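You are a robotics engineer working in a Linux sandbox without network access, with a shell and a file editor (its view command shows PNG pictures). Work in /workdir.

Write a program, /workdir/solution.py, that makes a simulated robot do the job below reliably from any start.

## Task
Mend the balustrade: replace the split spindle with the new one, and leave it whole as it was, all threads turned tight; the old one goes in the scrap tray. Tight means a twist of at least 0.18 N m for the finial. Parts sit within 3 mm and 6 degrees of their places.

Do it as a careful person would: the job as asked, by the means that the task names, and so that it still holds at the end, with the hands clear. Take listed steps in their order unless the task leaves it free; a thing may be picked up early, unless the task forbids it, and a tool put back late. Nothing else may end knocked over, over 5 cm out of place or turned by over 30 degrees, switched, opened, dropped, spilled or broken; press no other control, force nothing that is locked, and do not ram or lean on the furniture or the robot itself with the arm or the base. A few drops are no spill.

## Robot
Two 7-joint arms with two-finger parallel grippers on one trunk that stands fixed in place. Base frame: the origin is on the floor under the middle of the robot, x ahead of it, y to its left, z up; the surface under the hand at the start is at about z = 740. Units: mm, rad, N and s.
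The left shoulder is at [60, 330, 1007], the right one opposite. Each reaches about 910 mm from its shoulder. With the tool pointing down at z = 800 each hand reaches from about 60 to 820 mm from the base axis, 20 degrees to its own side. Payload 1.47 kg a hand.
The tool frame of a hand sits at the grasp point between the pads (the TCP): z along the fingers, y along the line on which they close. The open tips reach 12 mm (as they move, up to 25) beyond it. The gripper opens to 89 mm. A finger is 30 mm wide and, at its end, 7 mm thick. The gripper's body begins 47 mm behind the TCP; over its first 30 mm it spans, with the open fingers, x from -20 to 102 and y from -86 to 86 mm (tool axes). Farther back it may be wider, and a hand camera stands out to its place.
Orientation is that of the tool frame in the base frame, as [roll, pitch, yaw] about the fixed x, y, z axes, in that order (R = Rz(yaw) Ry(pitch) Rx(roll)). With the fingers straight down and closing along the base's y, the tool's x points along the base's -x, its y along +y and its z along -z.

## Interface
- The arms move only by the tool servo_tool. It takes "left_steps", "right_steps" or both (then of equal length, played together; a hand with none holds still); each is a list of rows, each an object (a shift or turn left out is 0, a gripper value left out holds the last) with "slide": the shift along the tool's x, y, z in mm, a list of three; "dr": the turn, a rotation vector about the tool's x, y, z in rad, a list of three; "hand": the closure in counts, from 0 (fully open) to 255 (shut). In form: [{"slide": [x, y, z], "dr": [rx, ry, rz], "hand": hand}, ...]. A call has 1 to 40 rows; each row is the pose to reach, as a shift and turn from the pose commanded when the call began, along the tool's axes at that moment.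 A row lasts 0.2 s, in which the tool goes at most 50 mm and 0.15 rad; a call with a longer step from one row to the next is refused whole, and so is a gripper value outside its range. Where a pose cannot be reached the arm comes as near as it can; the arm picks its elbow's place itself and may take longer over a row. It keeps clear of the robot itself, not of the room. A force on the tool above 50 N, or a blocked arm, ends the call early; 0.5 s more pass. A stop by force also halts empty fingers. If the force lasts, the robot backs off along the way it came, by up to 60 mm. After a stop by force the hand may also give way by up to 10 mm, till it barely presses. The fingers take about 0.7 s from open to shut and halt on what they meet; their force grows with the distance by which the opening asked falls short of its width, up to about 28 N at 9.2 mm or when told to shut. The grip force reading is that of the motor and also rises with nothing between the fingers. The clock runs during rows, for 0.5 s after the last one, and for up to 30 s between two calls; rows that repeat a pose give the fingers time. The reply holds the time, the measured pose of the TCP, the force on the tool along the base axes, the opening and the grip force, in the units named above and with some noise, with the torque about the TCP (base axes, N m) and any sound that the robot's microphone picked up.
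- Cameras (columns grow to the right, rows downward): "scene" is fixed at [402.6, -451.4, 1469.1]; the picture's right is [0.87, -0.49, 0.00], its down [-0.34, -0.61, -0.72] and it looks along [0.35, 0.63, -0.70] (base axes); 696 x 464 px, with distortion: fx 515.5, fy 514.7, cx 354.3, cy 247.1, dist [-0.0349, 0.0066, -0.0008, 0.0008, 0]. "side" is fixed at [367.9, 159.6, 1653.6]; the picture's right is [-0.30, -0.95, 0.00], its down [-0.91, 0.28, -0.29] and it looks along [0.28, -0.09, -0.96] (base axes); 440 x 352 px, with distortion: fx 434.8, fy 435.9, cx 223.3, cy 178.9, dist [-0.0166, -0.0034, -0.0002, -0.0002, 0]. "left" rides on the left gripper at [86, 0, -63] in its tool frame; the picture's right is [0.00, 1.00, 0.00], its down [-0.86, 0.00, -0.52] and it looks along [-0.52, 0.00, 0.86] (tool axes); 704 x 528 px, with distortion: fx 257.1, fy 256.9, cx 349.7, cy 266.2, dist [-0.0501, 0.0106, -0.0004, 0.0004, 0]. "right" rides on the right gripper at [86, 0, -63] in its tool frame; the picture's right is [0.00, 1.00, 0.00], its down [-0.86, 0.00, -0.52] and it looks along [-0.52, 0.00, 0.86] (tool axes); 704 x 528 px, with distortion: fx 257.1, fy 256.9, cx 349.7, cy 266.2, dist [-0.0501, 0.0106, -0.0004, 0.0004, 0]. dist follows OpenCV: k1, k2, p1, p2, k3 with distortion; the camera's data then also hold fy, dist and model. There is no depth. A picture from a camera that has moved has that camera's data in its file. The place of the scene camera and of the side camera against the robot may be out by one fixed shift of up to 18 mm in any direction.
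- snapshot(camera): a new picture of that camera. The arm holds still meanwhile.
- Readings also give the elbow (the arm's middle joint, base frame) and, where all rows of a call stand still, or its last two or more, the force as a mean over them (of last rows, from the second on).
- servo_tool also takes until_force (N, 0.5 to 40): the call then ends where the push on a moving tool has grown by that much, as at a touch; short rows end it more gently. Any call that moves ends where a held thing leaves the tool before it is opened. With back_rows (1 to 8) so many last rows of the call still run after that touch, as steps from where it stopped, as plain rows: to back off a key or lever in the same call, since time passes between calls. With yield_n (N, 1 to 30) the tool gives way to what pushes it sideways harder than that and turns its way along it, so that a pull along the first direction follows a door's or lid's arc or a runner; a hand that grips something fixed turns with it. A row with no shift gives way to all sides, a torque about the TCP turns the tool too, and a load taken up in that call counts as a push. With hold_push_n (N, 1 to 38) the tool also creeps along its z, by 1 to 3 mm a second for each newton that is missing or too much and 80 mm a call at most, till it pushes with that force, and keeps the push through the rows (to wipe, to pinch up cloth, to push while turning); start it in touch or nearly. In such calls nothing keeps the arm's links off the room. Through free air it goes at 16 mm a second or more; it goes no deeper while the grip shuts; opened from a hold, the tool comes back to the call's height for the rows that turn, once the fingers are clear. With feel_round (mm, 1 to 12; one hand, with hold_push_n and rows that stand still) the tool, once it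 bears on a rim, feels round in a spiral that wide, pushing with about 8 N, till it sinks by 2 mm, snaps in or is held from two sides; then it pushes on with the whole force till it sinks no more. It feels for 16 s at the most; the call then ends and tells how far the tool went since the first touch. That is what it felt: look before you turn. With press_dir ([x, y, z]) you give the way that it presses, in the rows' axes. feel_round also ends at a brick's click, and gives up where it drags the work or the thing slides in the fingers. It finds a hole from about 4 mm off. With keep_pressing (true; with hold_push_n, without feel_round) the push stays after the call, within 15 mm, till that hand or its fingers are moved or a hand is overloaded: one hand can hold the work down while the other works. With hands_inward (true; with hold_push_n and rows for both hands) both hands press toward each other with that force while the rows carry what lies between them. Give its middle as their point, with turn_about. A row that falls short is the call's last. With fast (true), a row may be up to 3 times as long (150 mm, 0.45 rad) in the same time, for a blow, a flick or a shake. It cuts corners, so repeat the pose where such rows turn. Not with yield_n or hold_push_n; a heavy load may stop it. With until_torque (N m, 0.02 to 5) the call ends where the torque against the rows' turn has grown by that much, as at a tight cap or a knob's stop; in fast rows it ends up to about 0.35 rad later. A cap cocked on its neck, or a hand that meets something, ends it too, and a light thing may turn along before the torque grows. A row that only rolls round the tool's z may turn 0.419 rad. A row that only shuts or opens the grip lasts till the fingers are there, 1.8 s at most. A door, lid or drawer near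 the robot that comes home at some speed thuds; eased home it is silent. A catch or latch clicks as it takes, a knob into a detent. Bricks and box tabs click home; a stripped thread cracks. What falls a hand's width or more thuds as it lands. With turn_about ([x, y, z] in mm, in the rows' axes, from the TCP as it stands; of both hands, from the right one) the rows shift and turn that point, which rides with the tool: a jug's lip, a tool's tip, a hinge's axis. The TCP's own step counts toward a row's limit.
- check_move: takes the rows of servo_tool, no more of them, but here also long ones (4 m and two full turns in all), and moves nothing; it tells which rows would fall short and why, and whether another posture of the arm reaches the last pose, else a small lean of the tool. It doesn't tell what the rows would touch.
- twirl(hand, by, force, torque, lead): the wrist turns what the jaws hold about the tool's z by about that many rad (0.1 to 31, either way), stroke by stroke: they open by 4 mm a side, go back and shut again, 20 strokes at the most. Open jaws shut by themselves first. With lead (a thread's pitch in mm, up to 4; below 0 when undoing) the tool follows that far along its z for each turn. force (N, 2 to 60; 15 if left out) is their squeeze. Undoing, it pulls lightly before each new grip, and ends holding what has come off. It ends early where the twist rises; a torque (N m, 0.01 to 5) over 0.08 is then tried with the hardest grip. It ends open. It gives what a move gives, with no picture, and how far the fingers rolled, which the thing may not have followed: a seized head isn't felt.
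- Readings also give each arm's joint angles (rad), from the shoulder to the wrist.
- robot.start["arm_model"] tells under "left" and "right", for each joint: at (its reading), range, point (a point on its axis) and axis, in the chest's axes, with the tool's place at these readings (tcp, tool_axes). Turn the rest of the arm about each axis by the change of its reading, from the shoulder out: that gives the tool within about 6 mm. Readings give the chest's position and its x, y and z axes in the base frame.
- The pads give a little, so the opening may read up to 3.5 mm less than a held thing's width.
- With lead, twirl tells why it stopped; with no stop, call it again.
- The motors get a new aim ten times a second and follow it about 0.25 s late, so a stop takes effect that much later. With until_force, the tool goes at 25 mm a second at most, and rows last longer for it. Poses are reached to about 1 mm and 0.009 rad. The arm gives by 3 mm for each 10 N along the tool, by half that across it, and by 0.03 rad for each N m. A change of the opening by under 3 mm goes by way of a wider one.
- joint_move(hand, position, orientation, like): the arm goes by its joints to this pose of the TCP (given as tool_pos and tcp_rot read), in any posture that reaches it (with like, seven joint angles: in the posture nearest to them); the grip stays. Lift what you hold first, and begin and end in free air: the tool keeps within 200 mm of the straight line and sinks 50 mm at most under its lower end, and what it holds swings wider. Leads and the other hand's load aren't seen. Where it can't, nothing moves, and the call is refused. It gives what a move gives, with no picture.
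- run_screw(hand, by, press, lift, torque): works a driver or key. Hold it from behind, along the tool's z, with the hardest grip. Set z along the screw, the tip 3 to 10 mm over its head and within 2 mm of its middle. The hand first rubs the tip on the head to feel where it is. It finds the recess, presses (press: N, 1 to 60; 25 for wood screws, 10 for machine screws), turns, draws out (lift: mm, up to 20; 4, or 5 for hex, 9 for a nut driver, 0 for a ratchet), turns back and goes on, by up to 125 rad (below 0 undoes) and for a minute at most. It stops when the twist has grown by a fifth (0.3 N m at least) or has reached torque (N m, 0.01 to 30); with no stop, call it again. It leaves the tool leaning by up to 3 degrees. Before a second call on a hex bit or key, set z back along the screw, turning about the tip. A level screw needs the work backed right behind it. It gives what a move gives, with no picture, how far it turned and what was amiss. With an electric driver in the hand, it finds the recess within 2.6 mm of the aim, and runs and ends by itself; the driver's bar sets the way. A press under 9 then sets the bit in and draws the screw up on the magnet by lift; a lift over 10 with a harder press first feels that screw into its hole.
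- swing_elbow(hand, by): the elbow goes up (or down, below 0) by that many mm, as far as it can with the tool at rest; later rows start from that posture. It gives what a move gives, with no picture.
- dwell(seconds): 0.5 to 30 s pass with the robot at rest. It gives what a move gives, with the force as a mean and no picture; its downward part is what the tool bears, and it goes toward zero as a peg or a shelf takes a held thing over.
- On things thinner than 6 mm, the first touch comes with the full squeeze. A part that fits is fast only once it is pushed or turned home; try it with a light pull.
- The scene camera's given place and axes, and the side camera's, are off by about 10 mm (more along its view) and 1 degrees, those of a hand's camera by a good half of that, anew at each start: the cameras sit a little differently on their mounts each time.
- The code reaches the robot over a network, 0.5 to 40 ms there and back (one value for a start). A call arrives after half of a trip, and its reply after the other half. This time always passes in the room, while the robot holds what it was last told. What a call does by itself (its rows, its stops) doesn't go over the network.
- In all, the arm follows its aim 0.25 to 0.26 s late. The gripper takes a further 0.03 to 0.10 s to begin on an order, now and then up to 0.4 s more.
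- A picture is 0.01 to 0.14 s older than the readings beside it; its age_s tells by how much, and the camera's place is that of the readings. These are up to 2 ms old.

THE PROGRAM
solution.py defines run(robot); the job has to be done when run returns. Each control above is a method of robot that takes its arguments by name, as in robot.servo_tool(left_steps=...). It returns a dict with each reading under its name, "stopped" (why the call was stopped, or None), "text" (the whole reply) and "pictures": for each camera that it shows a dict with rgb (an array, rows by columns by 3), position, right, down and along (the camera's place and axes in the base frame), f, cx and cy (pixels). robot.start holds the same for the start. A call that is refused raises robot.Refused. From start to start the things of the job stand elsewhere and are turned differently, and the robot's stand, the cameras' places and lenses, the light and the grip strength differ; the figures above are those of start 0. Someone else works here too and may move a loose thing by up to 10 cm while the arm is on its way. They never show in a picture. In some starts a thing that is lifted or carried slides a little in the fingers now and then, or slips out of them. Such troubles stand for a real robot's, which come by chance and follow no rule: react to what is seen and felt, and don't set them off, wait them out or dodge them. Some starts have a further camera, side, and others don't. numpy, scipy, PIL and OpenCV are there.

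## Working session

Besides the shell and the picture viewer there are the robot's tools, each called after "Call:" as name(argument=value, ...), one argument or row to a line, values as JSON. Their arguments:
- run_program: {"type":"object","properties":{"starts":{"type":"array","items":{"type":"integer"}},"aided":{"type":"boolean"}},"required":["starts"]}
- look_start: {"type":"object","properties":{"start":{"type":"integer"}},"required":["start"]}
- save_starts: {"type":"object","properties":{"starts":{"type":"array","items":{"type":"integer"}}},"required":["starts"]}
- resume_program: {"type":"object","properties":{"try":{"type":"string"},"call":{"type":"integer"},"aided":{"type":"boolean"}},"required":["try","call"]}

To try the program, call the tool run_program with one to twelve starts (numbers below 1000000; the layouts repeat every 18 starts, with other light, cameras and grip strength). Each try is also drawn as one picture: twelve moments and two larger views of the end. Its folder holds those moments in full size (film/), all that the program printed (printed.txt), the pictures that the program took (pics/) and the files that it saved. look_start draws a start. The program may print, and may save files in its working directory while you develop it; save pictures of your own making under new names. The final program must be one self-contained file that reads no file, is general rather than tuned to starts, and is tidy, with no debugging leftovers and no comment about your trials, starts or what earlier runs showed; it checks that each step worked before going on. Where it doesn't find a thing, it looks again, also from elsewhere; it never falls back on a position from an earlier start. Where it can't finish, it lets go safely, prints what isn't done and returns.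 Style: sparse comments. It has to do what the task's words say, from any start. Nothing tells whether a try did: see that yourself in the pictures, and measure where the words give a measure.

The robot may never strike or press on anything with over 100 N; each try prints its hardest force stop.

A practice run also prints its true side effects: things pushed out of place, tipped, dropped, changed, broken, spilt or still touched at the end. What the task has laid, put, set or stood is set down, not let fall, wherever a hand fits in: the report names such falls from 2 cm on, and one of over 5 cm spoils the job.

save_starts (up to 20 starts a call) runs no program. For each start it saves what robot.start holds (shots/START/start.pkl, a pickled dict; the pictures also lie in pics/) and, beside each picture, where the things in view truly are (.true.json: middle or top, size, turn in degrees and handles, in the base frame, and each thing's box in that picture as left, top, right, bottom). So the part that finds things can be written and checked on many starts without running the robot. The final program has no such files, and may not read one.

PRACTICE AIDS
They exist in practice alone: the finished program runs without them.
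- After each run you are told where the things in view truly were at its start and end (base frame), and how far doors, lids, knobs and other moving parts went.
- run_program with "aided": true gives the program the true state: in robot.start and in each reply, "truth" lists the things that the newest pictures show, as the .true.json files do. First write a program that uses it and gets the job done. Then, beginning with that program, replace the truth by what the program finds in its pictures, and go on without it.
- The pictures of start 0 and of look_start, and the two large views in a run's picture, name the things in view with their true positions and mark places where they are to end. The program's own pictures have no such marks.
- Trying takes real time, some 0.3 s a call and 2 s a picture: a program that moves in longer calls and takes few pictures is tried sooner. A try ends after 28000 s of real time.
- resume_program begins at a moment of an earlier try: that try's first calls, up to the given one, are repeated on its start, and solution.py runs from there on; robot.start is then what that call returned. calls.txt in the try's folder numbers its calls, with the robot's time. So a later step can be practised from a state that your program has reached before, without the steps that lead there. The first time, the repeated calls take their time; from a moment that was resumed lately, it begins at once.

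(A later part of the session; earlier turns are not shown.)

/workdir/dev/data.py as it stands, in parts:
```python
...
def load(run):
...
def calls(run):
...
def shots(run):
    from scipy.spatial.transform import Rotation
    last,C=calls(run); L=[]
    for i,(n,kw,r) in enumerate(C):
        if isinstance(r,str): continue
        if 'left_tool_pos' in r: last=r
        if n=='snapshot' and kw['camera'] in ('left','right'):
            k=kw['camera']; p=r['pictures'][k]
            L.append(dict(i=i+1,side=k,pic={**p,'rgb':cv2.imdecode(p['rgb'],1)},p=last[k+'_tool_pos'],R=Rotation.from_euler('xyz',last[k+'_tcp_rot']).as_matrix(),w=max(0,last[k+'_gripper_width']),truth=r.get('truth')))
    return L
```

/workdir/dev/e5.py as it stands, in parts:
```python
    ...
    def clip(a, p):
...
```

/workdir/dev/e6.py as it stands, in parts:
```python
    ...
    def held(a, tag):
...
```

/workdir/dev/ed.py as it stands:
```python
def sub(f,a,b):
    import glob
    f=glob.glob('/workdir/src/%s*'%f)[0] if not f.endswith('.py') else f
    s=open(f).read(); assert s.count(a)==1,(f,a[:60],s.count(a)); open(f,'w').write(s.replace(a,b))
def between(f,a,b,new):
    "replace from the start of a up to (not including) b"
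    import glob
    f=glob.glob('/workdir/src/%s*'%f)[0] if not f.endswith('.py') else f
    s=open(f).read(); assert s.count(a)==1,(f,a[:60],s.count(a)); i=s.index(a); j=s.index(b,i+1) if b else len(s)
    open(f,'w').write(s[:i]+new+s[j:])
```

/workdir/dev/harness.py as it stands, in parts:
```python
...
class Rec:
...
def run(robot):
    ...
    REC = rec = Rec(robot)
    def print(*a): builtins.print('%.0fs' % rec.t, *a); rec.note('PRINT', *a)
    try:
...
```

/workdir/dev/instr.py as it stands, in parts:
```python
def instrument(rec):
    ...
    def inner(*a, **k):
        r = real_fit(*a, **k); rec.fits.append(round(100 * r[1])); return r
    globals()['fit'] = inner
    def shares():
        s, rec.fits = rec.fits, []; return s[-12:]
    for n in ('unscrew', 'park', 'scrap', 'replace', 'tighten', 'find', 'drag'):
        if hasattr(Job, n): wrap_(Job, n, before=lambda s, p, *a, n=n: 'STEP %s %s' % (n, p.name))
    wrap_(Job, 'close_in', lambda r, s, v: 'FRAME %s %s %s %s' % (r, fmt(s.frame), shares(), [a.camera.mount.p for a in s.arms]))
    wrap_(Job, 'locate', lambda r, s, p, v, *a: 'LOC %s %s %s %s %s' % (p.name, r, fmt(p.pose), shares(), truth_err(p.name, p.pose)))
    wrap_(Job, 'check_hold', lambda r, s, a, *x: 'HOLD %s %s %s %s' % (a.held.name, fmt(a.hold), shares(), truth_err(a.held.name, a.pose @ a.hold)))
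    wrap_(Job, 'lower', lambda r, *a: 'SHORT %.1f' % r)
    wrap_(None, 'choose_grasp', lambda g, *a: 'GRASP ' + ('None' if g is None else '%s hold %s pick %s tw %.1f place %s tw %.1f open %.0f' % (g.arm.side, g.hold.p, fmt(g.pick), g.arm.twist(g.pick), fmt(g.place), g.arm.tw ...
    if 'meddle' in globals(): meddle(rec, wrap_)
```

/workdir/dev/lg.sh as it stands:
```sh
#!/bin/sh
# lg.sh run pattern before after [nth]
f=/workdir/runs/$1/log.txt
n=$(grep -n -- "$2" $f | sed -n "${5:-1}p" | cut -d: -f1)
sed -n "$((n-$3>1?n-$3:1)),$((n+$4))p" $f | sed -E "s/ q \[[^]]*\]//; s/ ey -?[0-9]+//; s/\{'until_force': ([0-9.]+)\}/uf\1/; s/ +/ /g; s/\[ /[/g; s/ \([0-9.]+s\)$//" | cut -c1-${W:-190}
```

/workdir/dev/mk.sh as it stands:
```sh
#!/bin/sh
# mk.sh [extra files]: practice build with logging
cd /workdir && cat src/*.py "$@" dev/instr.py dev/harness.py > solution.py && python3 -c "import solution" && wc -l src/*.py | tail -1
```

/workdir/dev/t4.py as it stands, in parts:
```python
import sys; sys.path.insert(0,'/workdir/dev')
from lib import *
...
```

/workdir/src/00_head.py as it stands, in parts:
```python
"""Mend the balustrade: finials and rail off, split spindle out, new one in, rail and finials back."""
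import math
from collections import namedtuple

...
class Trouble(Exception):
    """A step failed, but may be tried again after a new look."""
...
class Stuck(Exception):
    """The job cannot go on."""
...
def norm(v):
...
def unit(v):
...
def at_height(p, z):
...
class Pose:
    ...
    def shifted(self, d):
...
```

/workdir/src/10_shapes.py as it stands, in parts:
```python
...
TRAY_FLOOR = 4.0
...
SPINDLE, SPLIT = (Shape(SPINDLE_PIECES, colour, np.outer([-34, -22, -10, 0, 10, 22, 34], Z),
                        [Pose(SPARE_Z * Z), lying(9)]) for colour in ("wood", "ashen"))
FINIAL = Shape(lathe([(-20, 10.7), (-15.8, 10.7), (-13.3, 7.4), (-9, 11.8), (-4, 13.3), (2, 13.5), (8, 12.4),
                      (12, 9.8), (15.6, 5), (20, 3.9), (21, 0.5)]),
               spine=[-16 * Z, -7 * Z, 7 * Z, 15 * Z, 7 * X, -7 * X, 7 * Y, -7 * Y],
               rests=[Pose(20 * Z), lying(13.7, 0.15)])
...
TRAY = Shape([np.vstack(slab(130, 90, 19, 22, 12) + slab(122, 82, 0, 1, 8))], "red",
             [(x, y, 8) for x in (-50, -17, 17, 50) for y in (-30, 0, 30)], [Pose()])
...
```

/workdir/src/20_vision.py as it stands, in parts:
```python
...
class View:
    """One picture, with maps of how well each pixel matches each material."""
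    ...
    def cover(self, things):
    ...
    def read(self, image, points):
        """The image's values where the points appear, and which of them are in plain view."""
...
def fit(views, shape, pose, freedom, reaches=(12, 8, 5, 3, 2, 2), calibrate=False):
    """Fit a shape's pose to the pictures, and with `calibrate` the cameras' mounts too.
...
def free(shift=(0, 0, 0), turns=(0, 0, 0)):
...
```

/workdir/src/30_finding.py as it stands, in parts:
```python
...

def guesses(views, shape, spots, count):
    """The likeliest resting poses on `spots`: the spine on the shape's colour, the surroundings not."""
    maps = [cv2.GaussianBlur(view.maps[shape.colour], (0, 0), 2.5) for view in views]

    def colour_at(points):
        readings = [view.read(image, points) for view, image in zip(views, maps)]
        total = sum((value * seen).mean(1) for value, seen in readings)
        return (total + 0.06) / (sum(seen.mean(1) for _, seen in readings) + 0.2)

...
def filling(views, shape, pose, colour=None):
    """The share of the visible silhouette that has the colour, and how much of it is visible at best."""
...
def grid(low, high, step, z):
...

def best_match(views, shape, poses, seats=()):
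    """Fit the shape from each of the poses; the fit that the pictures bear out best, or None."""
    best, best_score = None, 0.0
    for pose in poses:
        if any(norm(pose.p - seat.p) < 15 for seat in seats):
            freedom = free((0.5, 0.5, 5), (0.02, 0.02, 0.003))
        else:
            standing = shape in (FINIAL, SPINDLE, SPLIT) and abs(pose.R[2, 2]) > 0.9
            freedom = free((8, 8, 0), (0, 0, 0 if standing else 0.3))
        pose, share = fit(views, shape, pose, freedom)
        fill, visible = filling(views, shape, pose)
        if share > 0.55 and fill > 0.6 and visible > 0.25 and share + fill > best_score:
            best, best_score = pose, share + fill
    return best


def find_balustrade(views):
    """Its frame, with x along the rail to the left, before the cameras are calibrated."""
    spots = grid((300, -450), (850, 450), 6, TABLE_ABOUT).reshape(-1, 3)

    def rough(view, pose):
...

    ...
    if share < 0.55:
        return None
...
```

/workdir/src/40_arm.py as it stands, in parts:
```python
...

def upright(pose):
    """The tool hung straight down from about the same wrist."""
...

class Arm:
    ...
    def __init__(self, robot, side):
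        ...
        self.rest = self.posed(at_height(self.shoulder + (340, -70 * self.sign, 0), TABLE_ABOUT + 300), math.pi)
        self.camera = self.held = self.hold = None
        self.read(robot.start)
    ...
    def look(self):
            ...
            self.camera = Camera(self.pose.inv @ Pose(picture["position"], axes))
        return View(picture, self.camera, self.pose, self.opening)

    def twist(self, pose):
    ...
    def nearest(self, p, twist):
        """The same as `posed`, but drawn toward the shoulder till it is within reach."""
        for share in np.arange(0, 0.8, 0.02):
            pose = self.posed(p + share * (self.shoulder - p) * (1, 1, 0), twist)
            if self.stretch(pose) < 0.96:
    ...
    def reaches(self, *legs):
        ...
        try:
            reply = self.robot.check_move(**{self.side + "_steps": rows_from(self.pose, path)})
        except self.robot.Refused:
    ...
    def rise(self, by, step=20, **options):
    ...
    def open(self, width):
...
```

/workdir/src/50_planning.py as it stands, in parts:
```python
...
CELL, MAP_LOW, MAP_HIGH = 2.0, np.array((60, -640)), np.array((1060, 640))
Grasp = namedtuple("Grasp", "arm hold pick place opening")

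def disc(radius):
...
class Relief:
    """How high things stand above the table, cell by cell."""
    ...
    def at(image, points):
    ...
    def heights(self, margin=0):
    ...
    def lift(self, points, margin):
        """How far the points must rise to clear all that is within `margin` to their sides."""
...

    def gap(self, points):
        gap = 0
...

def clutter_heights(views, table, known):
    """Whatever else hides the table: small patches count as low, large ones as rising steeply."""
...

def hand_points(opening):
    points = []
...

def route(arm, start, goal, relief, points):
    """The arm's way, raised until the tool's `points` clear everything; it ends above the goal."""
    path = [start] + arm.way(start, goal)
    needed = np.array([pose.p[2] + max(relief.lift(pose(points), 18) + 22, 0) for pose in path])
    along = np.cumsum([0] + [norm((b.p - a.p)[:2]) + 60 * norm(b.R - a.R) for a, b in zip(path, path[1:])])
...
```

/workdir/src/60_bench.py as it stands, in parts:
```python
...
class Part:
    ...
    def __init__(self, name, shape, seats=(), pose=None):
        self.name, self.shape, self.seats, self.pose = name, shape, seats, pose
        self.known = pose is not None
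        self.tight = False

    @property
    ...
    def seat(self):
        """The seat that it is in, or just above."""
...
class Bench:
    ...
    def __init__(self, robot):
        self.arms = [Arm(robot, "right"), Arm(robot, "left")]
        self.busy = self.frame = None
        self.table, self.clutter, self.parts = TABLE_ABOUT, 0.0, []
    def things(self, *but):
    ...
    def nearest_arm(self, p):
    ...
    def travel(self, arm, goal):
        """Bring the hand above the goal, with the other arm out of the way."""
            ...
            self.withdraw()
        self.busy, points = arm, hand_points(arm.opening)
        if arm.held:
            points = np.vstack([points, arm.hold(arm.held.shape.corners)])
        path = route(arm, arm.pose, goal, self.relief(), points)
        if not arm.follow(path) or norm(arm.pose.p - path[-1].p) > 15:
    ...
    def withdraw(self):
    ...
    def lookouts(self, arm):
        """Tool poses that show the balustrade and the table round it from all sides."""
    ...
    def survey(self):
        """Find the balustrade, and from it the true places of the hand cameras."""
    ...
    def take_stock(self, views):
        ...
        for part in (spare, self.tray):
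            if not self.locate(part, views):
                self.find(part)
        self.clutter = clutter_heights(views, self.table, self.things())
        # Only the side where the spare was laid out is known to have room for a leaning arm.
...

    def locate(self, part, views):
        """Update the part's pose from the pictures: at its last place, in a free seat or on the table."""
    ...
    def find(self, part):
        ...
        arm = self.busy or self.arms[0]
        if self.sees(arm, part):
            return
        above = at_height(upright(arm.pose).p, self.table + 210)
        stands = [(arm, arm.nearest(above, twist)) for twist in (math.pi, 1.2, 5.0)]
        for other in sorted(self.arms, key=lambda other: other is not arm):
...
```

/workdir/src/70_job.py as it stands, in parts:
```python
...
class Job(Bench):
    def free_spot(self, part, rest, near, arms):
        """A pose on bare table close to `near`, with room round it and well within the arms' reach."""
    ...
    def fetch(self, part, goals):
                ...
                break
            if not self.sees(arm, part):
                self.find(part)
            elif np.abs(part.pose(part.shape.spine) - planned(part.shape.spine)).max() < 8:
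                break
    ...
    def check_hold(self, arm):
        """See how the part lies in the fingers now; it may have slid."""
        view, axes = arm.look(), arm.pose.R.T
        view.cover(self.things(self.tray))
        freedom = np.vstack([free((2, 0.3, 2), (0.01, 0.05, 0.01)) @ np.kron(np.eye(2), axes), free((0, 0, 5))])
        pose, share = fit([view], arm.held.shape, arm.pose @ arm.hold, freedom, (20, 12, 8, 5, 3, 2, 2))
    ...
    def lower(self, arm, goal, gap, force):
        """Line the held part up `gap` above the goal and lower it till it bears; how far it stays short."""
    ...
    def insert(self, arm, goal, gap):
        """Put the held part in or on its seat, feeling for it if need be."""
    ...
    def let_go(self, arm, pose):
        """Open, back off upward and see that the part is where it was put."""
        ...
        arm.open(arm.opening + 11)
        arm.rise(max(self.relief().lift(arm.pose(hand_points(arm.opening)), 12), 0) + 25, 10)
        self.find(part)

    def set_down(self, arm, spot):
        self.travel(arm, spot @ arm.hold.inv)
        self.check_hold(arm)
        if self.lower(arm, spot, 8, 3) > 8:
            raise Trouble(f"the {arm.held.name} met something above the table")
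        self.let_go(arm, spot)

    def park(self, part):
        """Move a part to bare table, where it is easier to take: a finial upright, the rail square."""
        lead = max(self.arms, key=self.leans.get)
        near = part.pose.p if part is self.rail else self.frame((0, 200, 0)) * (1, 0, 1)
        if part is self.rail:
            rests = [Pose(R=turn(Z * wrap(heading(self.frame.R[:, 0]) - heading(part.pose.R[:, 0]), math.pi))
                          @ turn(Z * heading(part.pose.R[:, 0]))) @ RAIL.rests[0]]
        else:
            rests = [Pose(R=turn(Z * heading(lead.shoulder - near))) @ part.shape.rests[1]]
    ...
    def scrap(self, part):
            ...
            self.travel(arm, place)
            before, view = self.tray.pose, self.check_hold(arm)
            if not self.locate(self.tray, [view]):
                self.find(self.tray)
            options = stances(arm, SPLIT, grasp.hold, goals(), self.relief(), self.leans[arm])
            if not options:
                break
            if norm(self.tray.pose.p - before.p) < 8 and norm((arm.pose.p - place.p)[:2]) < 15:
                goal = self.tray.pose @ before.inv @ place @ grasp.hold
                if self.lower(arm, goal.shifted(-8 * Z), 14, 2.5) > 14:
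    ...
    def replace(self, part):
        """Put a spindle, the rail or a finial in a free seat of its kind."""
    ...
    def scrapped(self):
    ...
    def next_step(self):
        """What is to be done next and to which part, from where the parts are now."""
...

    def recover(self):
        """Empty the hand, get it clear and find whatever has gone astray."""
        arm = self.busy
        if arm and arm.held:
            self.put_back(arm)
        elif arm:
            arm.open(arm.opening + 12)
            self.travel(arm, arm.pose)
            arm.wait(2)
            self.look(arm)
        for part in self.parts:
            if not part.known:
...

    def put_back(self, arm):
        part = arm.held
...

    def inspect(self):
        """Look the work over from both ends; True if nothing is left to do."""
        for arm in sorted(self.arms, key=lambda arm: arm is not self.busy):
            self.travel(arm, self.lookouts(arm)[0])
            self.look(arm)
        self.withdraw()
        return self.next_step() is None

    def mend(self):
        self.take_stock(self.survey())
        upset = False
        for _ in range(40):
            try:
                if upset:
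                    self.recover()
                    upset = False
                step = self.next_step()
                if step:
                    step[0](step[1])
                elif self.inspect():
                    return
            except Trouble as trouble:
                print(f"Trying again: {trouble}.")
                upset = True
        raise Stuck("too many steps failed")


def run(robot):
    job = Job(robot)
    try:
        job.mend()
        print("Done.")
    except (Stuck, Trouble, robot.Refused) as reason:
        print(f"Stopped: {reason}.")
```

View /workdir/v/a.png

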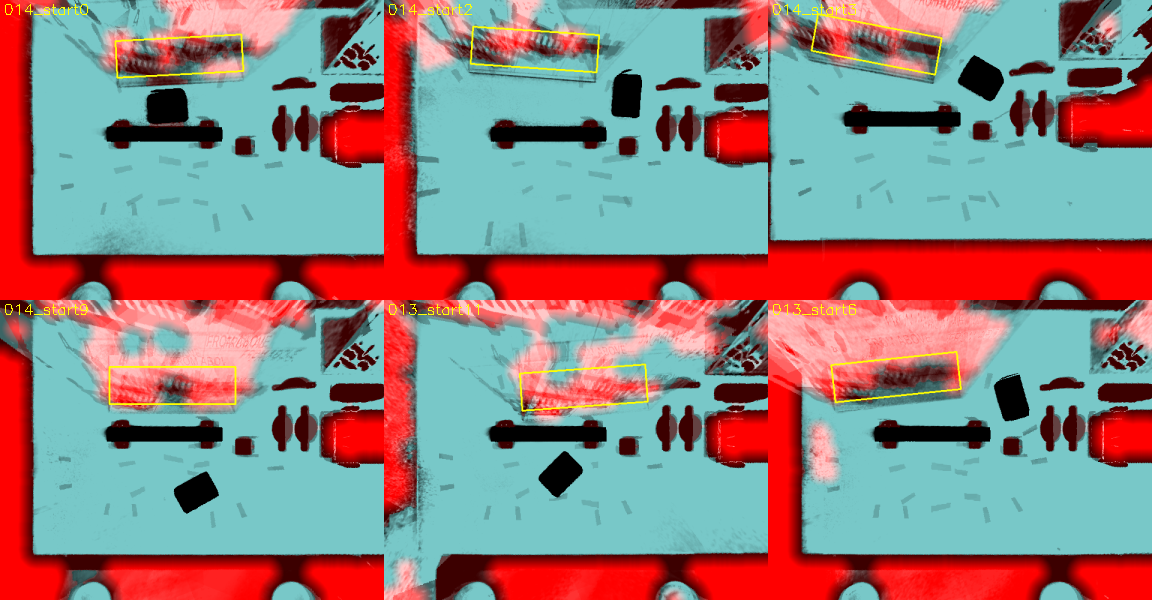

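```bash
cd /workdir && python3 - <<'E'
import sys; sys.path.insert(0,'dev')
from ed import *
between('50','def clutter_heights','def hand_points','''def clutter_heights(views, table, known, behind):
    """Whatever else hides the table. Wide patches, and those on which the views differ, rise steeply."""
    def patches(mask, fill, least):
        mask = cv2.morphologyEx(mask.astype(np.uint8), cv2.MORPH_CLOSE, disc(fill))
        return cv2.morphologyEx(mask, cv2.MORPH_OPEN, disc(least))

    cells = grid(MAP_LOW, MAP_HIGH, CELL, table)
    bare = shown = 0.0
    for view in views:
        view.cover(known)
        value, seen = view.read(view.maps["table"], cells)
        bare, shown = bare + value * seen, shown + seen
    taken = patches((bare < 0.35 * shown) | ((shown == 0) & (Relief(table, known).heights(30) == 0)), 6, 4)
    solid = cv2.dilate(patches(bare < 0.1 * shown, 2, 10), disc(12))
    tall = patches(taken, 2, 60) | patches((bare < 0.93 * shown) & (solid == 0) & (cells[..., 0] > behind), 14, 44)
    return CLUTTER_LOW * taken + 2 * CELL * np.minimum(cv2.distanceTransform(tall, cv2.DIST_L2, 5), 60)


''')
sub('50','Grasp = namedtuple','CLUTTER_LOW = 26.0\nGrasp = namedtuple')
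E
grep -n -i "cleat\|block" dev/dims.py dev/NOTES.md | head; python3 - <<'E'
import json,glob
T=json.load(open(sorted(glob.glob('/workdir/shots/*/pics/*scene*.true.json'))[0]))
print(str(T)[:300])
E
cp src/60_bench.py dev/60_v1.txt; cp src/70_job.py dev/70_v1.txt; python3 dev/mont.py v/a.png 2 2 runs/014_start2/film/$(ls runs/014_start2/film | sed -n 9p):200,200,500,464 start0/pics/000_scene.png:200,200,500,464
```

```text
{'time_s': 0.0, 'things': [{'name': 'spindle', 'centre': [610.0, 200.0, 805.0], 'size': [18.0, 18.0, 92.0], 'yaw': -90.0, 'tilt': 0, 'foot_top_z': [759.0, 851.0], 'box': [272, 236, 284, 272]}, {'name': 'spindle', 'centre': [610.0, 145.0, 805.0], 'size': [18.0, 18.0, 92.0], 'yaw': -90.0, 'tilt': 0, '
```

View /workdir/v/a.png

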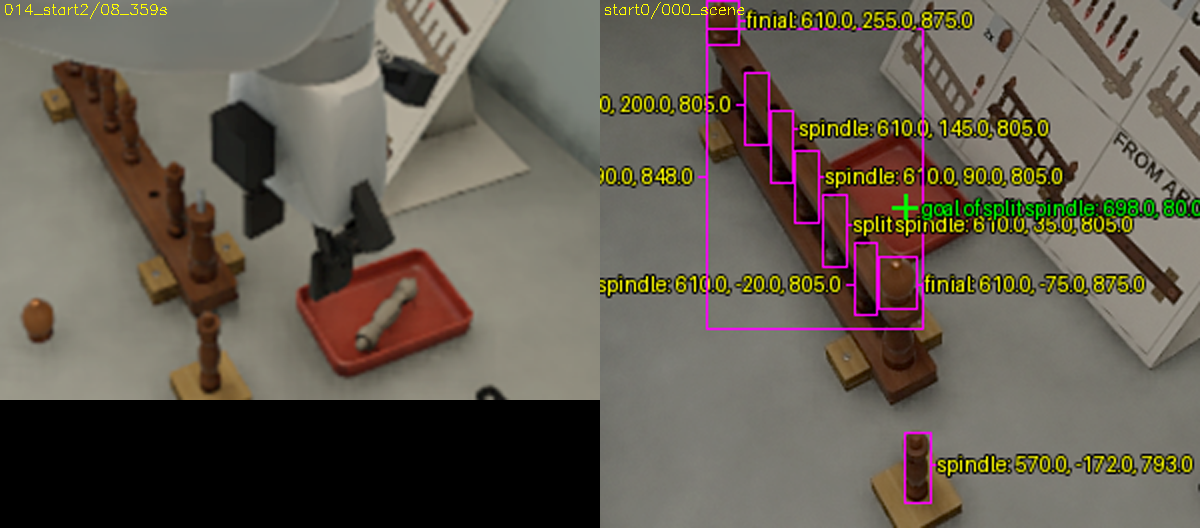

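```bash
cd /workdir && python3 - <<'E'
import sys; sys.path.insert(0,'dev')
from ed import *
between('30','def best_match','def find_balustrade','''def match(views, shape, pose, seats=()):
    """Fit the shape from a resting pose; how well the pictures bear the fit out (0 to 2), and the fit."""
    if any(norm(pose.p - seat.p) < 15 for seat in seats):
        freedom = free((0.5, 0.5, 5), (0.02, 0.02, 0.003))
    else:
        standing = shape in (FINIAL, SPINDLE, SPLIT) and abs(pose.R[2, 2]) > 0.9
        freedom = free((8, 8, 0), (0, 0, 0 if standing else 0.3))
    pose, share = fit(views, shape, pose, freedom)
    fill, visible = filling(views, shape, pose)
    return (share + fill) * (share > 0.55 and fill > 0.6 and visible > IN_VIEW), pose


def apart(shape, a, b):
    """How far a shape at one pose is from itself at another, whichever way round it lies."""
    return float(np.linalg.norm(a(shape.spine)[:, None] - b(shape.spine), axis=2).min(1).max())


''')
sub('30','def guesses(','IN_VIEW = 0.25\n\n\ndef guesses(')
sub('60','''        self.known = pose is not None
''','''        self.known = pose is not None
        self.first_seen_from = None
''')
sub('60','''            if not self.locate(part, views):
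                self.find(part)
        self.clutter = clutter_heights(views, self.table, self.things())''','''            self.locate(part, views)
        self.round_up()
        self.clutter = clutter_heights(views, self.table, self.things(), self.frame.p[0])''')
between('60','    def locate(self',None,'''    def single_out(self, part, views):
        """Blank the other things out of the pictures."""
        loads = [(arm.held.shape, arm.pose @ arm.hold) for arm in self.arms if arm.held not in (None, part)]
        for view in views:
            view.cover(self.things(part, self.tray) + loads)
        return views

    def likely_poses(self, part, views):
        spots = grid((140, -520), (960, 520), 4 if part.shape.width < 28 else 7, self.table).reshape(-1, 3)
        height = Relief.at(Relief(self.table, self.things(part)).heights(), spots)
        spots[:, 2] += np.where(height <= TRAY_FLOOR + 1, height, 0)
        return self.free_seats(part) + guesses(views, part.shape, spots[height < 60], 10)

    def free_seats(self, part):
        return [seat for seat in part.seats if all(other is part or other.seat is not seat for other in self.parts)]

    def locate(self, part, views):
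        """Seek the part in the pictures. A new place counts as known once it is seen from two sides."""
        self.single_out(part, views)
        score, pose = 0.0, None
        if part.pose:
            fill, visible = filling(views, part.shape, part.pose)
            if part.known and visible < IN_VIEW + 0.05:
                return False
            score, pose = match(views, part.shape, part.pose, part.seats)
            part.known &= bool(score or fill > 0.6)
        if score < 1.75 or part is self.rail:
            for guess in self.likely_poses(part, views):
                other_score, other = match(views, part.shape, guess, part.seats)
                if other_score > max(score + 0.05, 1.4):
                    score, pose = other_score, other
        if not score:
            return False
        eye = unit(views[-1].pose.p - pose.p)
        if len(views) == 1 and (not part.pose or apart(part.shape, pose, part.pose) > 9):
            part.first_seen_from = eye
        elif part.first_seen_from is not None and norm(eye - part.first_seen_from) > 0.25:
            part.first_seen_from = None
        part.pose, part.known = pose, part.first_seen_from is None
        return True

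    def look(self, arm, *but):
        """A picture; things that it shows to have left their places are no longer known."""
        view = arm.look()
        for part in self.parts:
            if part.known and part not in but and part is not self.split:
                fill, visible = filling(self.single_out(part, [view]), part.shape, part.pose)
                part.known = visible < 0.5 or fill > 0.6
        return view

    def sees(self, arm, part):
        return self.locate(part, [self.look(arm, part)])

    def vantage(self, arm, part, eyes):
        """The nearby place for the hand that shows the part best, from another side than the `eyes`."""
        relief, points, view = self.relief(), arm.bulk(), copy.copy(arm.view)

        def worth(stand):
            view.tool = stand
            visible = filling(self.single_out(part, [view]), part.shape, part.pose)[1]
            new = min(norm(unit(view.pose.p - part.pose.p) - unit(eye - part.pose.p)) for eye in eyes)
            effort = norm(stand.p - arm.pose.p) / 2000 + abs(arm.twist(stand) - arm.twist(arm.pose)) / 40
            return min(visible, 0.75) + 2 * min(new, 0.4) - effort

        stands = [arm.nearest(part.pose.p + (x, y, 90), twist)
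                  for x in (0, -80) for y in (-80, 0, 80) for twist in (1.8, math.pi, 4.5)]
        return max((stand.shifted(relief.headroom(stand(points)) * Z) for stand in stands), key=worth)

    def find(self, part):
        """Look for a part where it should be and, if it is not there, from higher up and from all round."""
        arm = self.busy or self.arms[0]
        above = at_height(upright(arm.pose).p, self.table + 210)
        stands = [(arm, arm.nearest(above, twist)) for twist in (math.pi, 1.2, 5.0)]
        for other in sorted(self.arms, key=lambda other: other is not arm):
            stands += [(other, stand) for stand in self.lookouts(other) + [other.rest]]
        eyes = []
        for _ in range(40):
            seen = self.sees(arm, part)
            if seen and part.known:
                return
            eyes.append(arm.view.pose.p)
            part.known &= len(eyes) < 4
            if seen or part.known:
                stand = self.vantage(arm, part, eyes[-1:] if seen else eyes)
            elif stands:
                arm, stand = stands.pop(0)
            else:
                break
            self.travel(arm, stand)
        raise Stuck(f"the {part.name} was not found")

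    def round_up(self):
        """Find whatever has gone astray."""
        for part in self.parts * 2:
            if not part.known and all(arm.held is not part for arm in self.arms):
                self.find(part)


''')
sub('60','''        self.busy, points = arm, hand_points(arm.opening)
        if arm.held:
            points = np.vstack([points, arm.hold(arm.held.shape.corners)])
        path = route(arm, arm.pose, goal, self.relief(), points)''','''        self.busy = arm
        path = route(arm, arm.pose, goal, self.relief(), arm.bulk())''')
sub('00','import math\n','import copy\nimport math\n')
sub('50','''    def gap(self, points):''','''    def headroom(self, points):
        """How far the points must rise to travel safely."""
        return max(self.lift(points, 18) + 22, 0)

    def gap(self, points):''')
sub('50','max(relief.lift(pose(points), 18) + 22, 0) for','relief.headroom(pose(points)) for')
s=open('src/50_planning.py').read(); i=s.index('def hand_points'); j=s.index('def route'); hp=s[i:j]
open('src/50_planning.py','w').write(s[:i]+s[j:])
sub('40','def upright(pose):',hp+'def upright(pose):')
sub('40','self.camera = self.held = self.hold = None','self.camera = self.view = self.held = self.hold = None')
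sub('40','''        return View(picture, self.camera, self.pose, self.opening)
''','''        self.view = View(picture, self.camera, self.pose, self.opening)
        return self.view

    def bulk(self):
        """Points on the hand and its load, in the tool frame."""
        return np.vstack([hand_points(self.opening)] + ([self.hold(self.held.shape.corners)] if self.held else []))
''')
sub('40','''        for share in np.arange(0, 0.8, 0.02):
''','''        p = np.clip(p, (300, -abs(self.shoulder[1]), 0), (900, abs(self.shoulder[1]), 2000))
        for share in np.arange(0, 0.8, 0.02):
''')
sub('40','but drawn toward the shoulder till it is within reach','but kept between the shoulders and within easy reach')

sub('70','''            if not self.sees(arm, part):
                self.find(part)
            elif np.abs(''','''            self.sees(arm, part)
            if not all(other.known for other in self.parts):
                self.round_up()
            elif np.abs(''')
sub('70','''        view, axes = arm.look(), arm.pose.R.T
        view.cover(self.things(self.tray))
''','''        view, axes = self.look(arm, self.tray), arm.pose.R.T
        self.single_out(arm.held, [view])
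''')
sub('70','''arm.rise(max(self.relief().lift(arm.pose(hand_points(arm.opening)), 12), 0) + 25, 10)''','''arm.rise(self.relief().headroom(arm.pose(arm.bulk())) + 10, 10)''')
between('70','    def set_down','    def park','''    def set_down(self, arm, spot):
        part = arm.held
        for _ in range(4):
            self.travel(arm, spot @ arm.hold.inv)
            self.check_hold(arm)
            if all(other.known or other is part for other in self.parts):
                if self.lower(arm, spot, 12, 3) < 11:
                    return self.let_go(arm, spot)
                arm.rise(30)
                self.clutter = Relief(self.table, [(part.shape, spot)], self.clutter).heights()
            self.round_up()
            spot = self.free_spot(part, spot.shifted(-at_height(spot.p, self.table)), spot.p, [arm])
        raise Trouble(f"the {part.name} could not be set down")

''')
sub('70','''            before, view = self.tray.pose, self.check_hold(arm)
            if not self.locate(self.tray, [view]):
                self.find(self.tray)
''','''            before = self.tray.pose
            self.locate(self.tray, [self.check_hold(arm)])
            self.round_up()
''')
sub('70','''if norm(self.tray.pose.p - before.p) < 8 and norm((arm.pose.p - place.p)[:2]) < 15:
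                goal = self.tray.pose @ before.inv @ place @ grasp.hold''','''if apart(TRAY, self.tray.pose, before) < 6 and norm((arm.pose.p - place.p)[:2]) < 15:
                goal = place @ grasp.hold''')
between('70','    def recover','    def put_back','''    def recover(self):
        """Empty the hand and get it clear."""
        arm = self.busy
        if arm and arm.held:
            self.put_back(arm)
        elif arm:
            arm.open(arm.opening + 12)
            self.travel(arm, arm.pose)
            self.look(arm)

''')
between('70','    def inspect',None,'''    def inspect(self):
        """Look the work over from both ends; True if nothing is left to do."""
        for arm in sorted(self.arms, key=lambda arm: arm is not self.busy):
            self.travel(arm, self.lookouts(arm)[0])
            self.look(arm)
            if arm is self.nearest_arm(self.tray.pose.p):
                self.find(self.tray)
                self.find(self.split)
        self.round_up()
        self.withdraw()
        return self.next_step() is None

    def mend(self):
        self.take_stock(self.survey())
        upset = False
        for _ in range(40):
            try:
                if upset:
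                    self.recover()
                    upset = False
                self.round_up()
                step = self.next_step()
                if step:
                    step[0](step[1])
                elif self.inspect():
                    return
            except Trouble as trouble:
                print(f"Trying again: {trouble}.")
                upset = True
        raise Stuck("too many steps failed")

    def undone(self):
        if self.leans is None:
            return ["the whole job"]
        done = {"split spindle in the tray": self.scrapped(),
                "five sound spindles in place": all(spindle.seat for spindle in self.spindles),
                "rail on": self.rail.seat and self.rail.proud < 3,
                "both finials on and tightened": all(finial.seat and finial.tight for finial in self.finials)}
        return [item for item in done if not done[item]]

    def stand_down(self):
        """Lower any load till it bears, let go and take the hand away."""
        arm = self.busy
        if arm and arm.held:
            arm.rise(self.table - arm.pose.p[2], 3, until_force=3)
        if arm:
            arm.open(arm.opening + 12)
        self.withdraw()


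def run(robot):
    job = Job(robot)
    failures = (Stuck, Trouble, robot.Refused)
    try:
        job.mend()
        print("Done: the balustrade is whole, both finials are tight and the split spindle is in the tray.")
    except failures as reason:
        for step in (job.recover, job.stand_down, job.withdraw):
            with contextlib.suppress(*failures):
                step()
        print(f"Stopped: {reason}. Not done: {'; '.join(job.undone()) or 'the last check'}.")
''')
sub('00','import copy\n','import contextlib\nimport copy\n')
sub('60','self.busy = self.frame = None','self.busy = self.frame = self.leans = None')
sub('dev/instr.py',"'LOC %s %s %s %s %s' % (p.name, r,","'LOC %s %s %s %s %s' % (p.name, '%d%d' % (r, p.known),")
sub('dev/harness.py',"builtins.print('%.0fs' % rec.t, *a)","builtins.print('%.0fs' % rec.t, 'Done' if a[0].startswith('Done') else a[0].replace('Trying again: ', ''))")
E
sh dev/mk.sh
```

```text
 1378 total
```

Call:
run_program(
  starts=[1,4,5,7,8,12,13,3],
  aided=true,
)

```text
start 1: the program ran to its end; ended at 727 s after 422 calls; force stops 0; side effects: none; picture: runs/015_start1/film.png
truly, at the start (base frame, mm): spindle middle [660.0, 200.0, 805.0], turned -90.0 degrees; spindle middle [660.0, 145.0, 805.0], turned -90.0 degrees; spindle middle [660.0, 90.0, 805.0], turned -90.0 degrees; spindle middle [620.0, -172.0, 793.0], turned -90.0 degrees; spindle middle [660.0, -20.0, 805.0], turned -90.0 degrees; top rail middle [660.0, 90.0, 848.0], turned -90.0 degrees; finial middle [660.0, 255.0, 875.0], turned -90.0 degrees; finial middle [660.0, -75.0, 875.0], turned -90.0 degrees; split spindle middle [660.0, 35.0, 805.0], turned -90.0 degrees; scrap tray top [828.0, -165.0, 744.0], turned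 -153.0 degrees
truly, at the end (base frame, mm): spindle middle [660.0, 200.0, 805.0], turned -90.0 degrees; spindle middle [660.0, 145.0, 805.0], turned -90.0 degrees; spindle middle [660.0, 90.0, 805.0], turned -90.0 degrees; spindle middle [660.0, 35.0, 805.0], turned -60.0 degrees; spindle middle [660.0, -20.0, 805.0], turned -90.0 degrees; top rail middle [660.0, 91.0, 848.0], turned -90.0 degrees; finial middle [660.0, 255.0, 875.0], turned -82.0 degrees; finial middle [660.0, -75.0, 875.0], turned -85.0 degrees; split spindle middle [824.0, -167.0, 753.0], turned 57.0 degrees; scrap tray top [828.0, -165.0, 744.0], turned -153.0 degrees; copper cup pull middle [680.0, -290.0, 752.0], turned 0.0 degrees; copper cup pull middle [680.0, -365.0, 752.0], turned 0.0 degrees
727s Done

start 4: the program ran to its end; ended at 724 s after 459 calls; force stops 0; side effects: none; picture: runs/015_start4/film.png
truly, at the start (base frame, mm): spindle middle [610.0, 250.0, 805.0], turned -90.0 degrees; spindle middle [610.0, 195.0, 805.0], turned -90.0 degrees; spindle middle [610.0, 140.0, 805.0], turned -90.0 degrees; spindle middle [570.0, -122.0, 793.0], turned -90.0 degrees; spindle middle [610.0, 30.0, 805.0], turned -90.0 degrees; top rail middle [610.0, 140.0, 848.0], turned -90.0 degrees; finial middle [610.0, 305.0, 875.0], turned -90.0 degrees; finial middle [610.0, -25.0, 875.0], turned -90.0 degrees; split spindle middle [610.0, 85.0, 805.0], turned -90.0 degrees; scrap tray top [733.0, -138.0, 744.0], turned -91.0 degrees; copper cup pull middle [630.0, -240.0, 752.0], turned 0.0 degrees; copper cup pull middle [630.0, -315.0, 752.0], turned 0.0 degrees; scrap tray middle [733.0, -138.0, 751.0], turned -91.0 degrees
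truly, at the end (base frame, mm): spindle middle [610.0, 250.0, 805.0], turned -90.0 degrees; spindle middle [610.0, 195.0, 805.0], turned -90.0 degrees; spindle middle [610.0, 140.0, 805.0], turned -90.0 degrees; spindle middle [609.0, 85.0, 805.0], turned -61.0 degrees; spindle middle [610.0, 30.0, 805.0], turned -90.0 degrees; top rail middle [610.0, 139.0, 848.0], turned -90.0 degrees; finial middle [610.0, 305.0, 875.0], turned -91.0 degrees; finial middle [610.0, -25.0, 875.0], turned -91.0 degrees; split spindle middle [732.0, -138.0, 753.0], turned 104.0 degrees; scrap tray top [733.0, -138.0, 744.0], turned -91.0 degrees; copper cup pull middle [630.0, -240.0, 752.0], turned 0.0 degrees; copper cup pull middle [630.0, -315.0, 752.0], turned 0.0 degrees
724s Done

start 5: the program ran to its end; ended at 717 s after 422 calls; force stops 0; side effects: none; picture: runs/015_start5/film.png
truly, at the start (base frame, mm): spindle middle [610.0, 200.0, 805.0], turned -90.0 degrees; spindle middle [610.0, 145.0, 805.0], turned -90.0 degrees; spindle middle [610.0, 90.0, 805.0], turned -90.0 degrees; spindle middle [570.0, -172.0, 793.0], turned -90.0 degrees; spindle middle [610.0, -20.0, 805.0], turned -90.0 degrees; top rail middle [610.0, 90.0, 848.0], turned -90.0 degrees; finial middle [610.0, 255.0, 875.0], turned -90.0 degrees; finial middle [610.0, -75.0, 875.0], turned -90.0 degrees; split spindle middle [610.0, 35.0, 805.0], turned -90.0 degrees; scrap tray top [676.0, -176.0, 744.0], turned -89.0 degrees
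truly, at the end (base frame, mm): spindle middle [610.0, 200.0, 805.0], turned -90.0 degrees; spindle middle [610.0, 145.0, 805.0], turned -90.0 degrees; spindle middle [610.0, 90.0, 805.0], turned -90.0 degrees; spindle middle [610.0, 35.0, 805.0], turned -60.0 degrees; spindle middle [610.0, -20.0, 805.0], turned -90.0 degrees; top rail middle [609.0, 91.0, 848.0], turned -90.0 degrees; finial middle [610.0, 255.0, 875.0], turned -142.0 degrees; finial middle [610.0, -75.0, 875.0], turned -86.0 degrees; split spindle middle [670.0, -173.0, 753.0], turned 64.0 degrees; scrap tray top [676.0, -176.0, 744.0], turned -89.0 degrees; copper cup pull middle [630.0, -290.0, 752.0], turned 0.0 degrees; copper cup pull middle [630.0, -365.0, 752.0], turned 0.0 degrees; scrap tray middle [676.0, -176.0, 751.0], turned -89.0 degrees
717s Done

start 7: the program ran to its end; ended at 734 s after 441 calls; force stops 0; side effects: none; picture: runs/015_start7/film.png
truly, at the start (base frame, mm): spindle middle [610.0, 200.0, 805.0], turned -90.0 degrees; spindle middle [610.0, 145.0, 805.0], turned -90.0 degrees; spindle middle [610.0, 90.0, 805.0], turned -90.0 degrees; spindle middle [570.0, -172.0, 793.0], turned -90.0 degrees; spindle middle [610.0, -20.0, 805.0], turned -90.0 degrees; top rail middle [610.0, 90.0, 848.0], turned -90.0 degrees; finial middle [610.0, 255.0, 875.0], turned -90.0 degrees; finial middle [610.0, -75.0, 875.0], turned -90.0 degrees; split spindle middle [610.0, 35.0, 805.0], turned -90.0 degrees; scrap tray top [721.0, -73.0, 744.0], turned -9.0 degrees; copper cup pull middle [630.0, -290.0, 752.0], turned 0.0 degrees; scrap tray middle [721.0, -73.0, 751.0], turned -9.0 degrees; copper cup pull middle [630.0, -365.0, 752.0],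 turned 0.0 degrees
truly, at the end (base frame, mm): spindle middle [610.0, 200.0, 805.0], turned -90.0 degrees; spindle middle [610.0, 145.0, 805.0], turned -90.0 degrees; spindle middle [610.0, 90.0, 805.0], turned -90.0 degrees; spindle middle [610.0, 35.0, 805.0], turned -59.0 degrees; spindle middle [610.0, -20.0, 805.0], turned -90.0 degrees; top rail middle [610.0, 90.0, 848.0], turned -90.0 degrees; finial middle [610.0, 255.0, 875.0], turned -98.0 degrees; finial middle [610.0, -75.0, 875.0], turned -86.0 degrees; split spindle middle [715.0, -72.0, 753.0], turned 142.0 degrees; scrap tray top [721.0, -73.0, 744.0], turned -9.0 degrees; copper cup pull middle [630.0, -290.0, 752.0], turned 0.0 degrees; copper cup pull middle [630.0, -365.0, 752.0], turned 0.0 degrees
734s Done

start 8: the program ran to its end; ended at 737 s after 456 calls; force stops 0; side effects: none; picture: runs/015_start8/film.png
truly, at the start (base frame, mm): spindle middle [610.0, 200.0, 805.0], turned -90.0 degrees; spindle middle [610.0, 145.0, 805.0], turned -90.0 degrees; spindle middle [610.0, 90.0, 805.0], turned -90.0 degrees; spindle middle [570.0, -172.0, 793.0], turned -90.0 degrees; spindle middle [610.0, -20.0, 805.0], turned -90.0 degrees; top rail middle [610.0, 90.0, 848.0], turned -90.0 degrees; finial middle [610.0, 255.0, 875.0], turned -90.0 degrees; finial middle [610.0, -75.0, 875.0], turned -90.0 degrees; split spindle middle [610.0, 35.0, 805.0], turned -90.0 degrees; scrap tray top [721.0, -22.0, 744.0], turned -2.0 degrees; copper cup pull middle [630.0, -290.0, 752.0], turned 0.0 degrees; scrap tray middle [721.0, -22.0, 751.0], turned -2.0 degrees; copper cup pull middle [630.0, -365.0, 752.0], turned 0.0 degrees
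truly, at the end (base frame, mm): spindle middle [610.0, 200.0, 805.0], turned -90.0 degrees; spindle middle [610.0, 145.0, 805.0], turned -90.0 degrees; spindle middle [610.0, 90.0, 805.0], turned -90.0 degrees; spindle middle [609.0, 35.0, 805.0], turned -57.0 degrees; spindle middle [610.0, -20.0, 805.0], turned -90.0 degrees; top rail middle [610.0, 90.0, 848.0], turned -90.0 degrees; finial middle [610.0, 255.0, 875.0], turned -163.0 degrees; finial middle [610.0, -75.0, 875.0], turned -90.0 degrees; split spindle middle [721.0, -22.0, 753.0], turned 165.0 degrees; scrap tray top [721.0, -22.0, 744.0], turned -2.0 degrees; copper cup pull middle [630.0, -290.0, 752.0], turned 0.0 degrees; copper cup pull middle [630.0, -365.0, 752.0], turned 0.0 degrees
470s the right arm was held up on its way.
737s Done

start 12: the program ran to its end; ended at 932 s after 595 calls; force stops 0; side effects: none; picture: runs/015_start12/film.png
truly, at the start (base frame, mm): spindle middle [610.0, 200.0, 805.0], turned -90.0 degrees; spindle middle [610.0, 145.0, 805.0], turned -90.0 degrees; spindle middle [610.0, 90.0, 805.0], turned -90.0 degrees; spindle middle [570.0, -172.0, 793.0], turned -90.0 degrees; spindle middle [610.0, -20.0, 805.0], turned -90.0 degrees; top rail middle [610.0, 90.0, 848.0], turned -90.0 degrees; finial middle [610.0, 255.0, 875.0], turned -90.0 degrees; finial middle [610.0, -75.0, 875.0], turned -90.0 degrees; split spindle middle [610.0, 35.0, 805.0], turned -90.0 degrees; scrap tray top [763.0, -86.0, 744.0], turned -91.0 degrees
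truly, at the end (base frame, mm): spindle middle [610.0, 200.0, 805.0], turned -90.0 degrees; spindle middle [610.0, 145.0, 805.0], turned -90.0 degrees; spindle middle [610.0, 90.0, 805.0], turned -90.0 degrees; spindle middle [610.0, 35.0, 805.0], turned -45.0 degrees; spindle middle [610.0, -20.0, 805.0], turned -90.0 degrees; top rail middle [610.0, 90.0, 848.0], turned -90.0 degrees; finial middle [610.0, -75.0, 875.0], turned 79.0 degrees; finial middle [610.0, 255.0, 875.0], turned -44.0 degrees; split spindle middle [751.0, -68.0, 753.0], turned -67.0 degrees; scrap tray top [763.0, -86.0, 744.0], turned -91.0 degrees; copper cup pull middle [630.0, -290.0, 752.0], turned 0.0 degrees; copper cup pull middle [630.0, -365.0, 752.0], turned 0.0 degrees
161s the finial left the fingers.
408s the rail left the fingers.
490s the finial left the fingers.
932s Done

start 13: the program ran to its end; ended at 724 s after 416 calls; force stops 0; side effects: none; picture: runs/015_start13/film.png
truly, at the start (base frame, mm): spindle middle [610.0, 200.0, 805.0], turned -90.0 degrees; spindle middle [610.0, 145.0, 805.0], turned -90.0 degrees; spindle middle [610.0, 90.0, 805.0], turned -90.0 degrees; spindle middle [570.0, -172.0, 793.0], turned -90.0 degrees; spindle middle [610.0, -20.0, 805.0], turned -90.0 degrees; top rail middle [610.0, 90.0, 848.0], turned -90.0 degrees; finial middle [610.0, 255.0, 875.0], turned -90.0 degrees; finial middle [610.0, -75.0, 875.0], turned -90.0 degrees; split spindle middle [610.0, 35.0, 805.0], turned -90.0 degrees; scrap tray top [758.0, -107.0, 744.0], turned -100.0 degrees
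truly, at the end (base frame, mm): spindle middle [610.0, 200.0, 805.0], turned -90.0 degrees; spindle middle [610.0, 145.0, 805.0], turned -90.0 degrees; spindle middle [610.0, 90.0, 805.0], turned -90.0 degrees; spindle middle [610.0, 35.0, 805.0], turned -54.0 degrees; spindle middle [610.0, -20.0, 805.0], turned -90.0 degrees; top rail middle [610.0, 90.0, 848.0], turned -90.0 degrees; finial middle [610.0, 255.0, 875.0], turned -98.0 degrees; finial middle [610.0, -75.0, 875.0], turned -89.0 degrees; split spindle middle [753.0, -104.0, 753.0], turned 53.0 degrees; scrap tray top [758.0, -107.0, 744.0], turned -100.0 degrees; copper cup pull middle [630.0, -290.0, 752.0], turned 0.0 degrees; copper cup pull middle [630.0, -365.0, 752.0], turned 0.0 degrees
399s the rail left the fingers.
724s Done

start 3: the program ran to its end; ended at 839 s after 511 calls; force stops 0; side effects: none; picture: runs/015_start3/film.png
truly, at the start (base frame, mm): spindle middle [660.0, 300.0, 805.0], turned -90.0 degrees; spindle middle [660.0, 245.0, 805.0], turned -90.0 degrees; spindle middle [660.0, 190.0, 805.0], turned -90.0 degrees; spindle middle [620.0, -72.0, 793.0], turned -90.0 degrees; spindle middle [660.0, 80.0, 805.0], turned -90.0 degrees; top rail middle [660.0, 190.0, 848.0], turned -90.0 degrees; finial middle [660.0, 355.0, 875.0], turned -90.0 degrees; finial middle [660.0, 25.0, 875.0], turned -90.0 degrees; split spindle middle [660.0, 135.0, 805.0], turned -90.0 degrees; scrap tray top [790.0, -69.0, 744.0], turned -30.0 degrees
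truly, at the end (base frame, mm): spindle middle [660.0, 300.0, 805.0], turned -90.0 degrees; spindle middle [660.0, 245.0, 805.0], turned -90.0 degrees; spindle middle [660.0, 190.0, 805.0], turned -90.0 degrees; spindle middle [659.0, 135.0, 805.0], turned -124.0 degrees; spindle middle [660.0, 80.0, 805.0], turned -90.0 degrees; top rail middle [659.0, 190.0, 848.0], turned -90.0 degrees; finial middle [660.0, 355.0, 875.0], turned -67.0 degrees; finial middle [660.0, 25.0, 875.0], turned -111.0 degrees; split spindle middle [787.0, -74.0, 753.0], turned 121.0 degrees; scrap tray top [790.0, -69.0, 744.0], turned -30.0 degrees; copper cup pull middle [680.0, -265.0, 752.0], turned 0.0 degrees; copper cup pull middle [680.0, -190.0, 752.0], turned 0.0 degrees
601s the right arm was held up on its way.
839s Stopped: the split spindle was not found. Not done: split spindle in the tray.
```

```bash
cd /workdir; W=260 dev/lg.sh 015_start8 "held up" 4 1; echo;  W=260 dev/lg.sh 015_start3 "held up" 4 1; echo; grep "LOC split" runs/015_start3/log.txt | cut -c1-150 | head -8; python3 - <<'E'
import sys; sys.path.insert(0,'/workdir/dev')
from data import *
import glob,collections,re
c=collections.Counter()
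for d in sorted(glob.glob('/workdir/runs/015_*')):
    st,C=calls(d.split('/')[-1])
    for i,(n,kw,r) in enumerate(C):
        t=r if isinstance(r,str) else r['text']
        if n in('snapshot','check_move'): continue
        for l in t.split('\n'):
            c[re.sub(r'[-\d.]+','N',l)[:230].replace('left hand','H').replace('right hand','H')]+=1
for k,v in c.most_common(): print(v,k)
E
```

```text
#302 468s r roll<replace {'hold_push_n': 4, 'until_torque': 0.26} [597.2 245.3 890.2] f [-0.4 -0.6 -1.8] tz 0.0 w 27.7 stopped in row 2 (right hand): the torque grew by the amount asked; the commanded pose is now the measured one
STEP tighten finial
#303 469s l open<fresh_grip<tighten<replace [400.2 259.7 1039.7] f [-0.2 -0.1 -0.3] tz -0.01 w 49.8 
#304 470s r follow<travel<withdraw<travel [582.3 227.3 959.8] f [-0.9 0.1 -1.2] tz -0.06 w 0.0 stopped in row 6 (right hand): the held thing left the tool; the commanded pose is now the measured one
PRINT Trying again: the right arm was held up on its way.
#305 471s r open<recover [582.6 226.7 956.7] f [0.1 0.1 -0.3] tz 0.0 w 12.9 

#383 598s r roll<replace {'hold_push_n': 4, 'until_torque': 0.26} [648.6 20.4 892.2] f [1.1 0.8 -1.1] tz 0.01 w 27.0 stopped in row 2 (right hand): the torque grew by the amount asked; the commanded pose is now the measured one
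STEP tighten finial
#384 599s l open<fresh_grip<tighten<replace [400. 260.3 1040. ] f [-0.7 0. -0.1] tz 0.02 w 49.2 
#385 601s r follow<travel<withdraw<travel [640.6 16.2 971.8] f [-0.2 -0.1 -3.1] tz 0.0 w 0.0 stopped in row 6 (right hand): the held thing left the tool; the commanded pose is now the measured one
PRINT Trying again: the right arm was held up on its way.
#386 602s r open<recover [640.7 15.6 970.8] f [0.1 -0.5 0. ] tz 0.0 w 12.9 

LOC split spindle 00 [786.4 -67.1 753.2] ax[-85 -53   0] yaw -148 [45, 0, 37, 37, 32, 41, 11, 25, 5, 32, 33, 20] ERR [-0.6  6.9  0.2] true yaw 121.0 t
LOC split spindle 11 [786.3 -73.2 753.2] ax[-85 -53   0] yaw -148 [71, 0, 40, 65, 36, 45, 40, 58, 0, 42, 44, 33] ERR [-0.7  0.8  0.2] true yaw 121.0 t
LOC split spindle 00 [786.3 -73.2 753.2] ax[-85 -53   0] yaw -148 [43, 12, 14, 15, 19, 33, 22, 17, 21, 17, 22] ERR [-0.7  0.8  0.2] true yaw 121.0 til
LOC split spindle 00 [786.3 -73.2 753.2] ax[-85 -53   0] yaw -148 [49, 47, 25, 31, 30, 29, 62, 48, 41, 32, 24] ERR [-0.7  0.8  0.2] true yaw 121.0 til
LOC split spindle 10 [884.  423.3 749.2] ax[40 92  0] yaw 66 [0, 69, 45, 61, 63, 29, 74, 47, 51, 41, 39] ERR [ 97.  497.3  -3.8] true yaw 121.0 tilt 9
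LOC split spindle 00 [884.  423.3 749.2] ax[40 92  0] yaw 66 [0] ERR [ 97.  497.3  -3.8] true yaw 121.0 tilt 90 (0.0s)
LOC split spindle 10 [882.3 425.3 749.2] ax[72 69  0] yaw 44 [58, 57, 54, 37, 39, 48, 65, 51, 43, 51, 60] ERR [ 95.3 499.3  -3.8] true yaw 121.0 tilt 
LOC split spindle 00 [882.3 425.3 749.2] ax[72 69  0] yaw 44 [0, 0, 81, 43, 0, 0, 24, 29, 0, 19, 0] ERR [ 95.3 499.3  -3.8] true yaw 121.0 tilt 90 (0.
3004 
79 stopped in row N (H): the force on the tool changed by as much as was asked; the commanded pose now lies on the row's line, as far along as the tool got
18 stopped in row N (H): the torque grew by the amount asked; the commanded pose is now the measured one
5 stopped in row N (H): the held thing left the tool; the commanded pose is now the measured one
3 the right tool went since the first touch: [N, N, N]
2 the left tool went since the first touch: [N, N, N]
2 stopped in row N (H): it sank and bears again, or is held from two sides; the commanded pose is now the measured one
1 heard: thud
```

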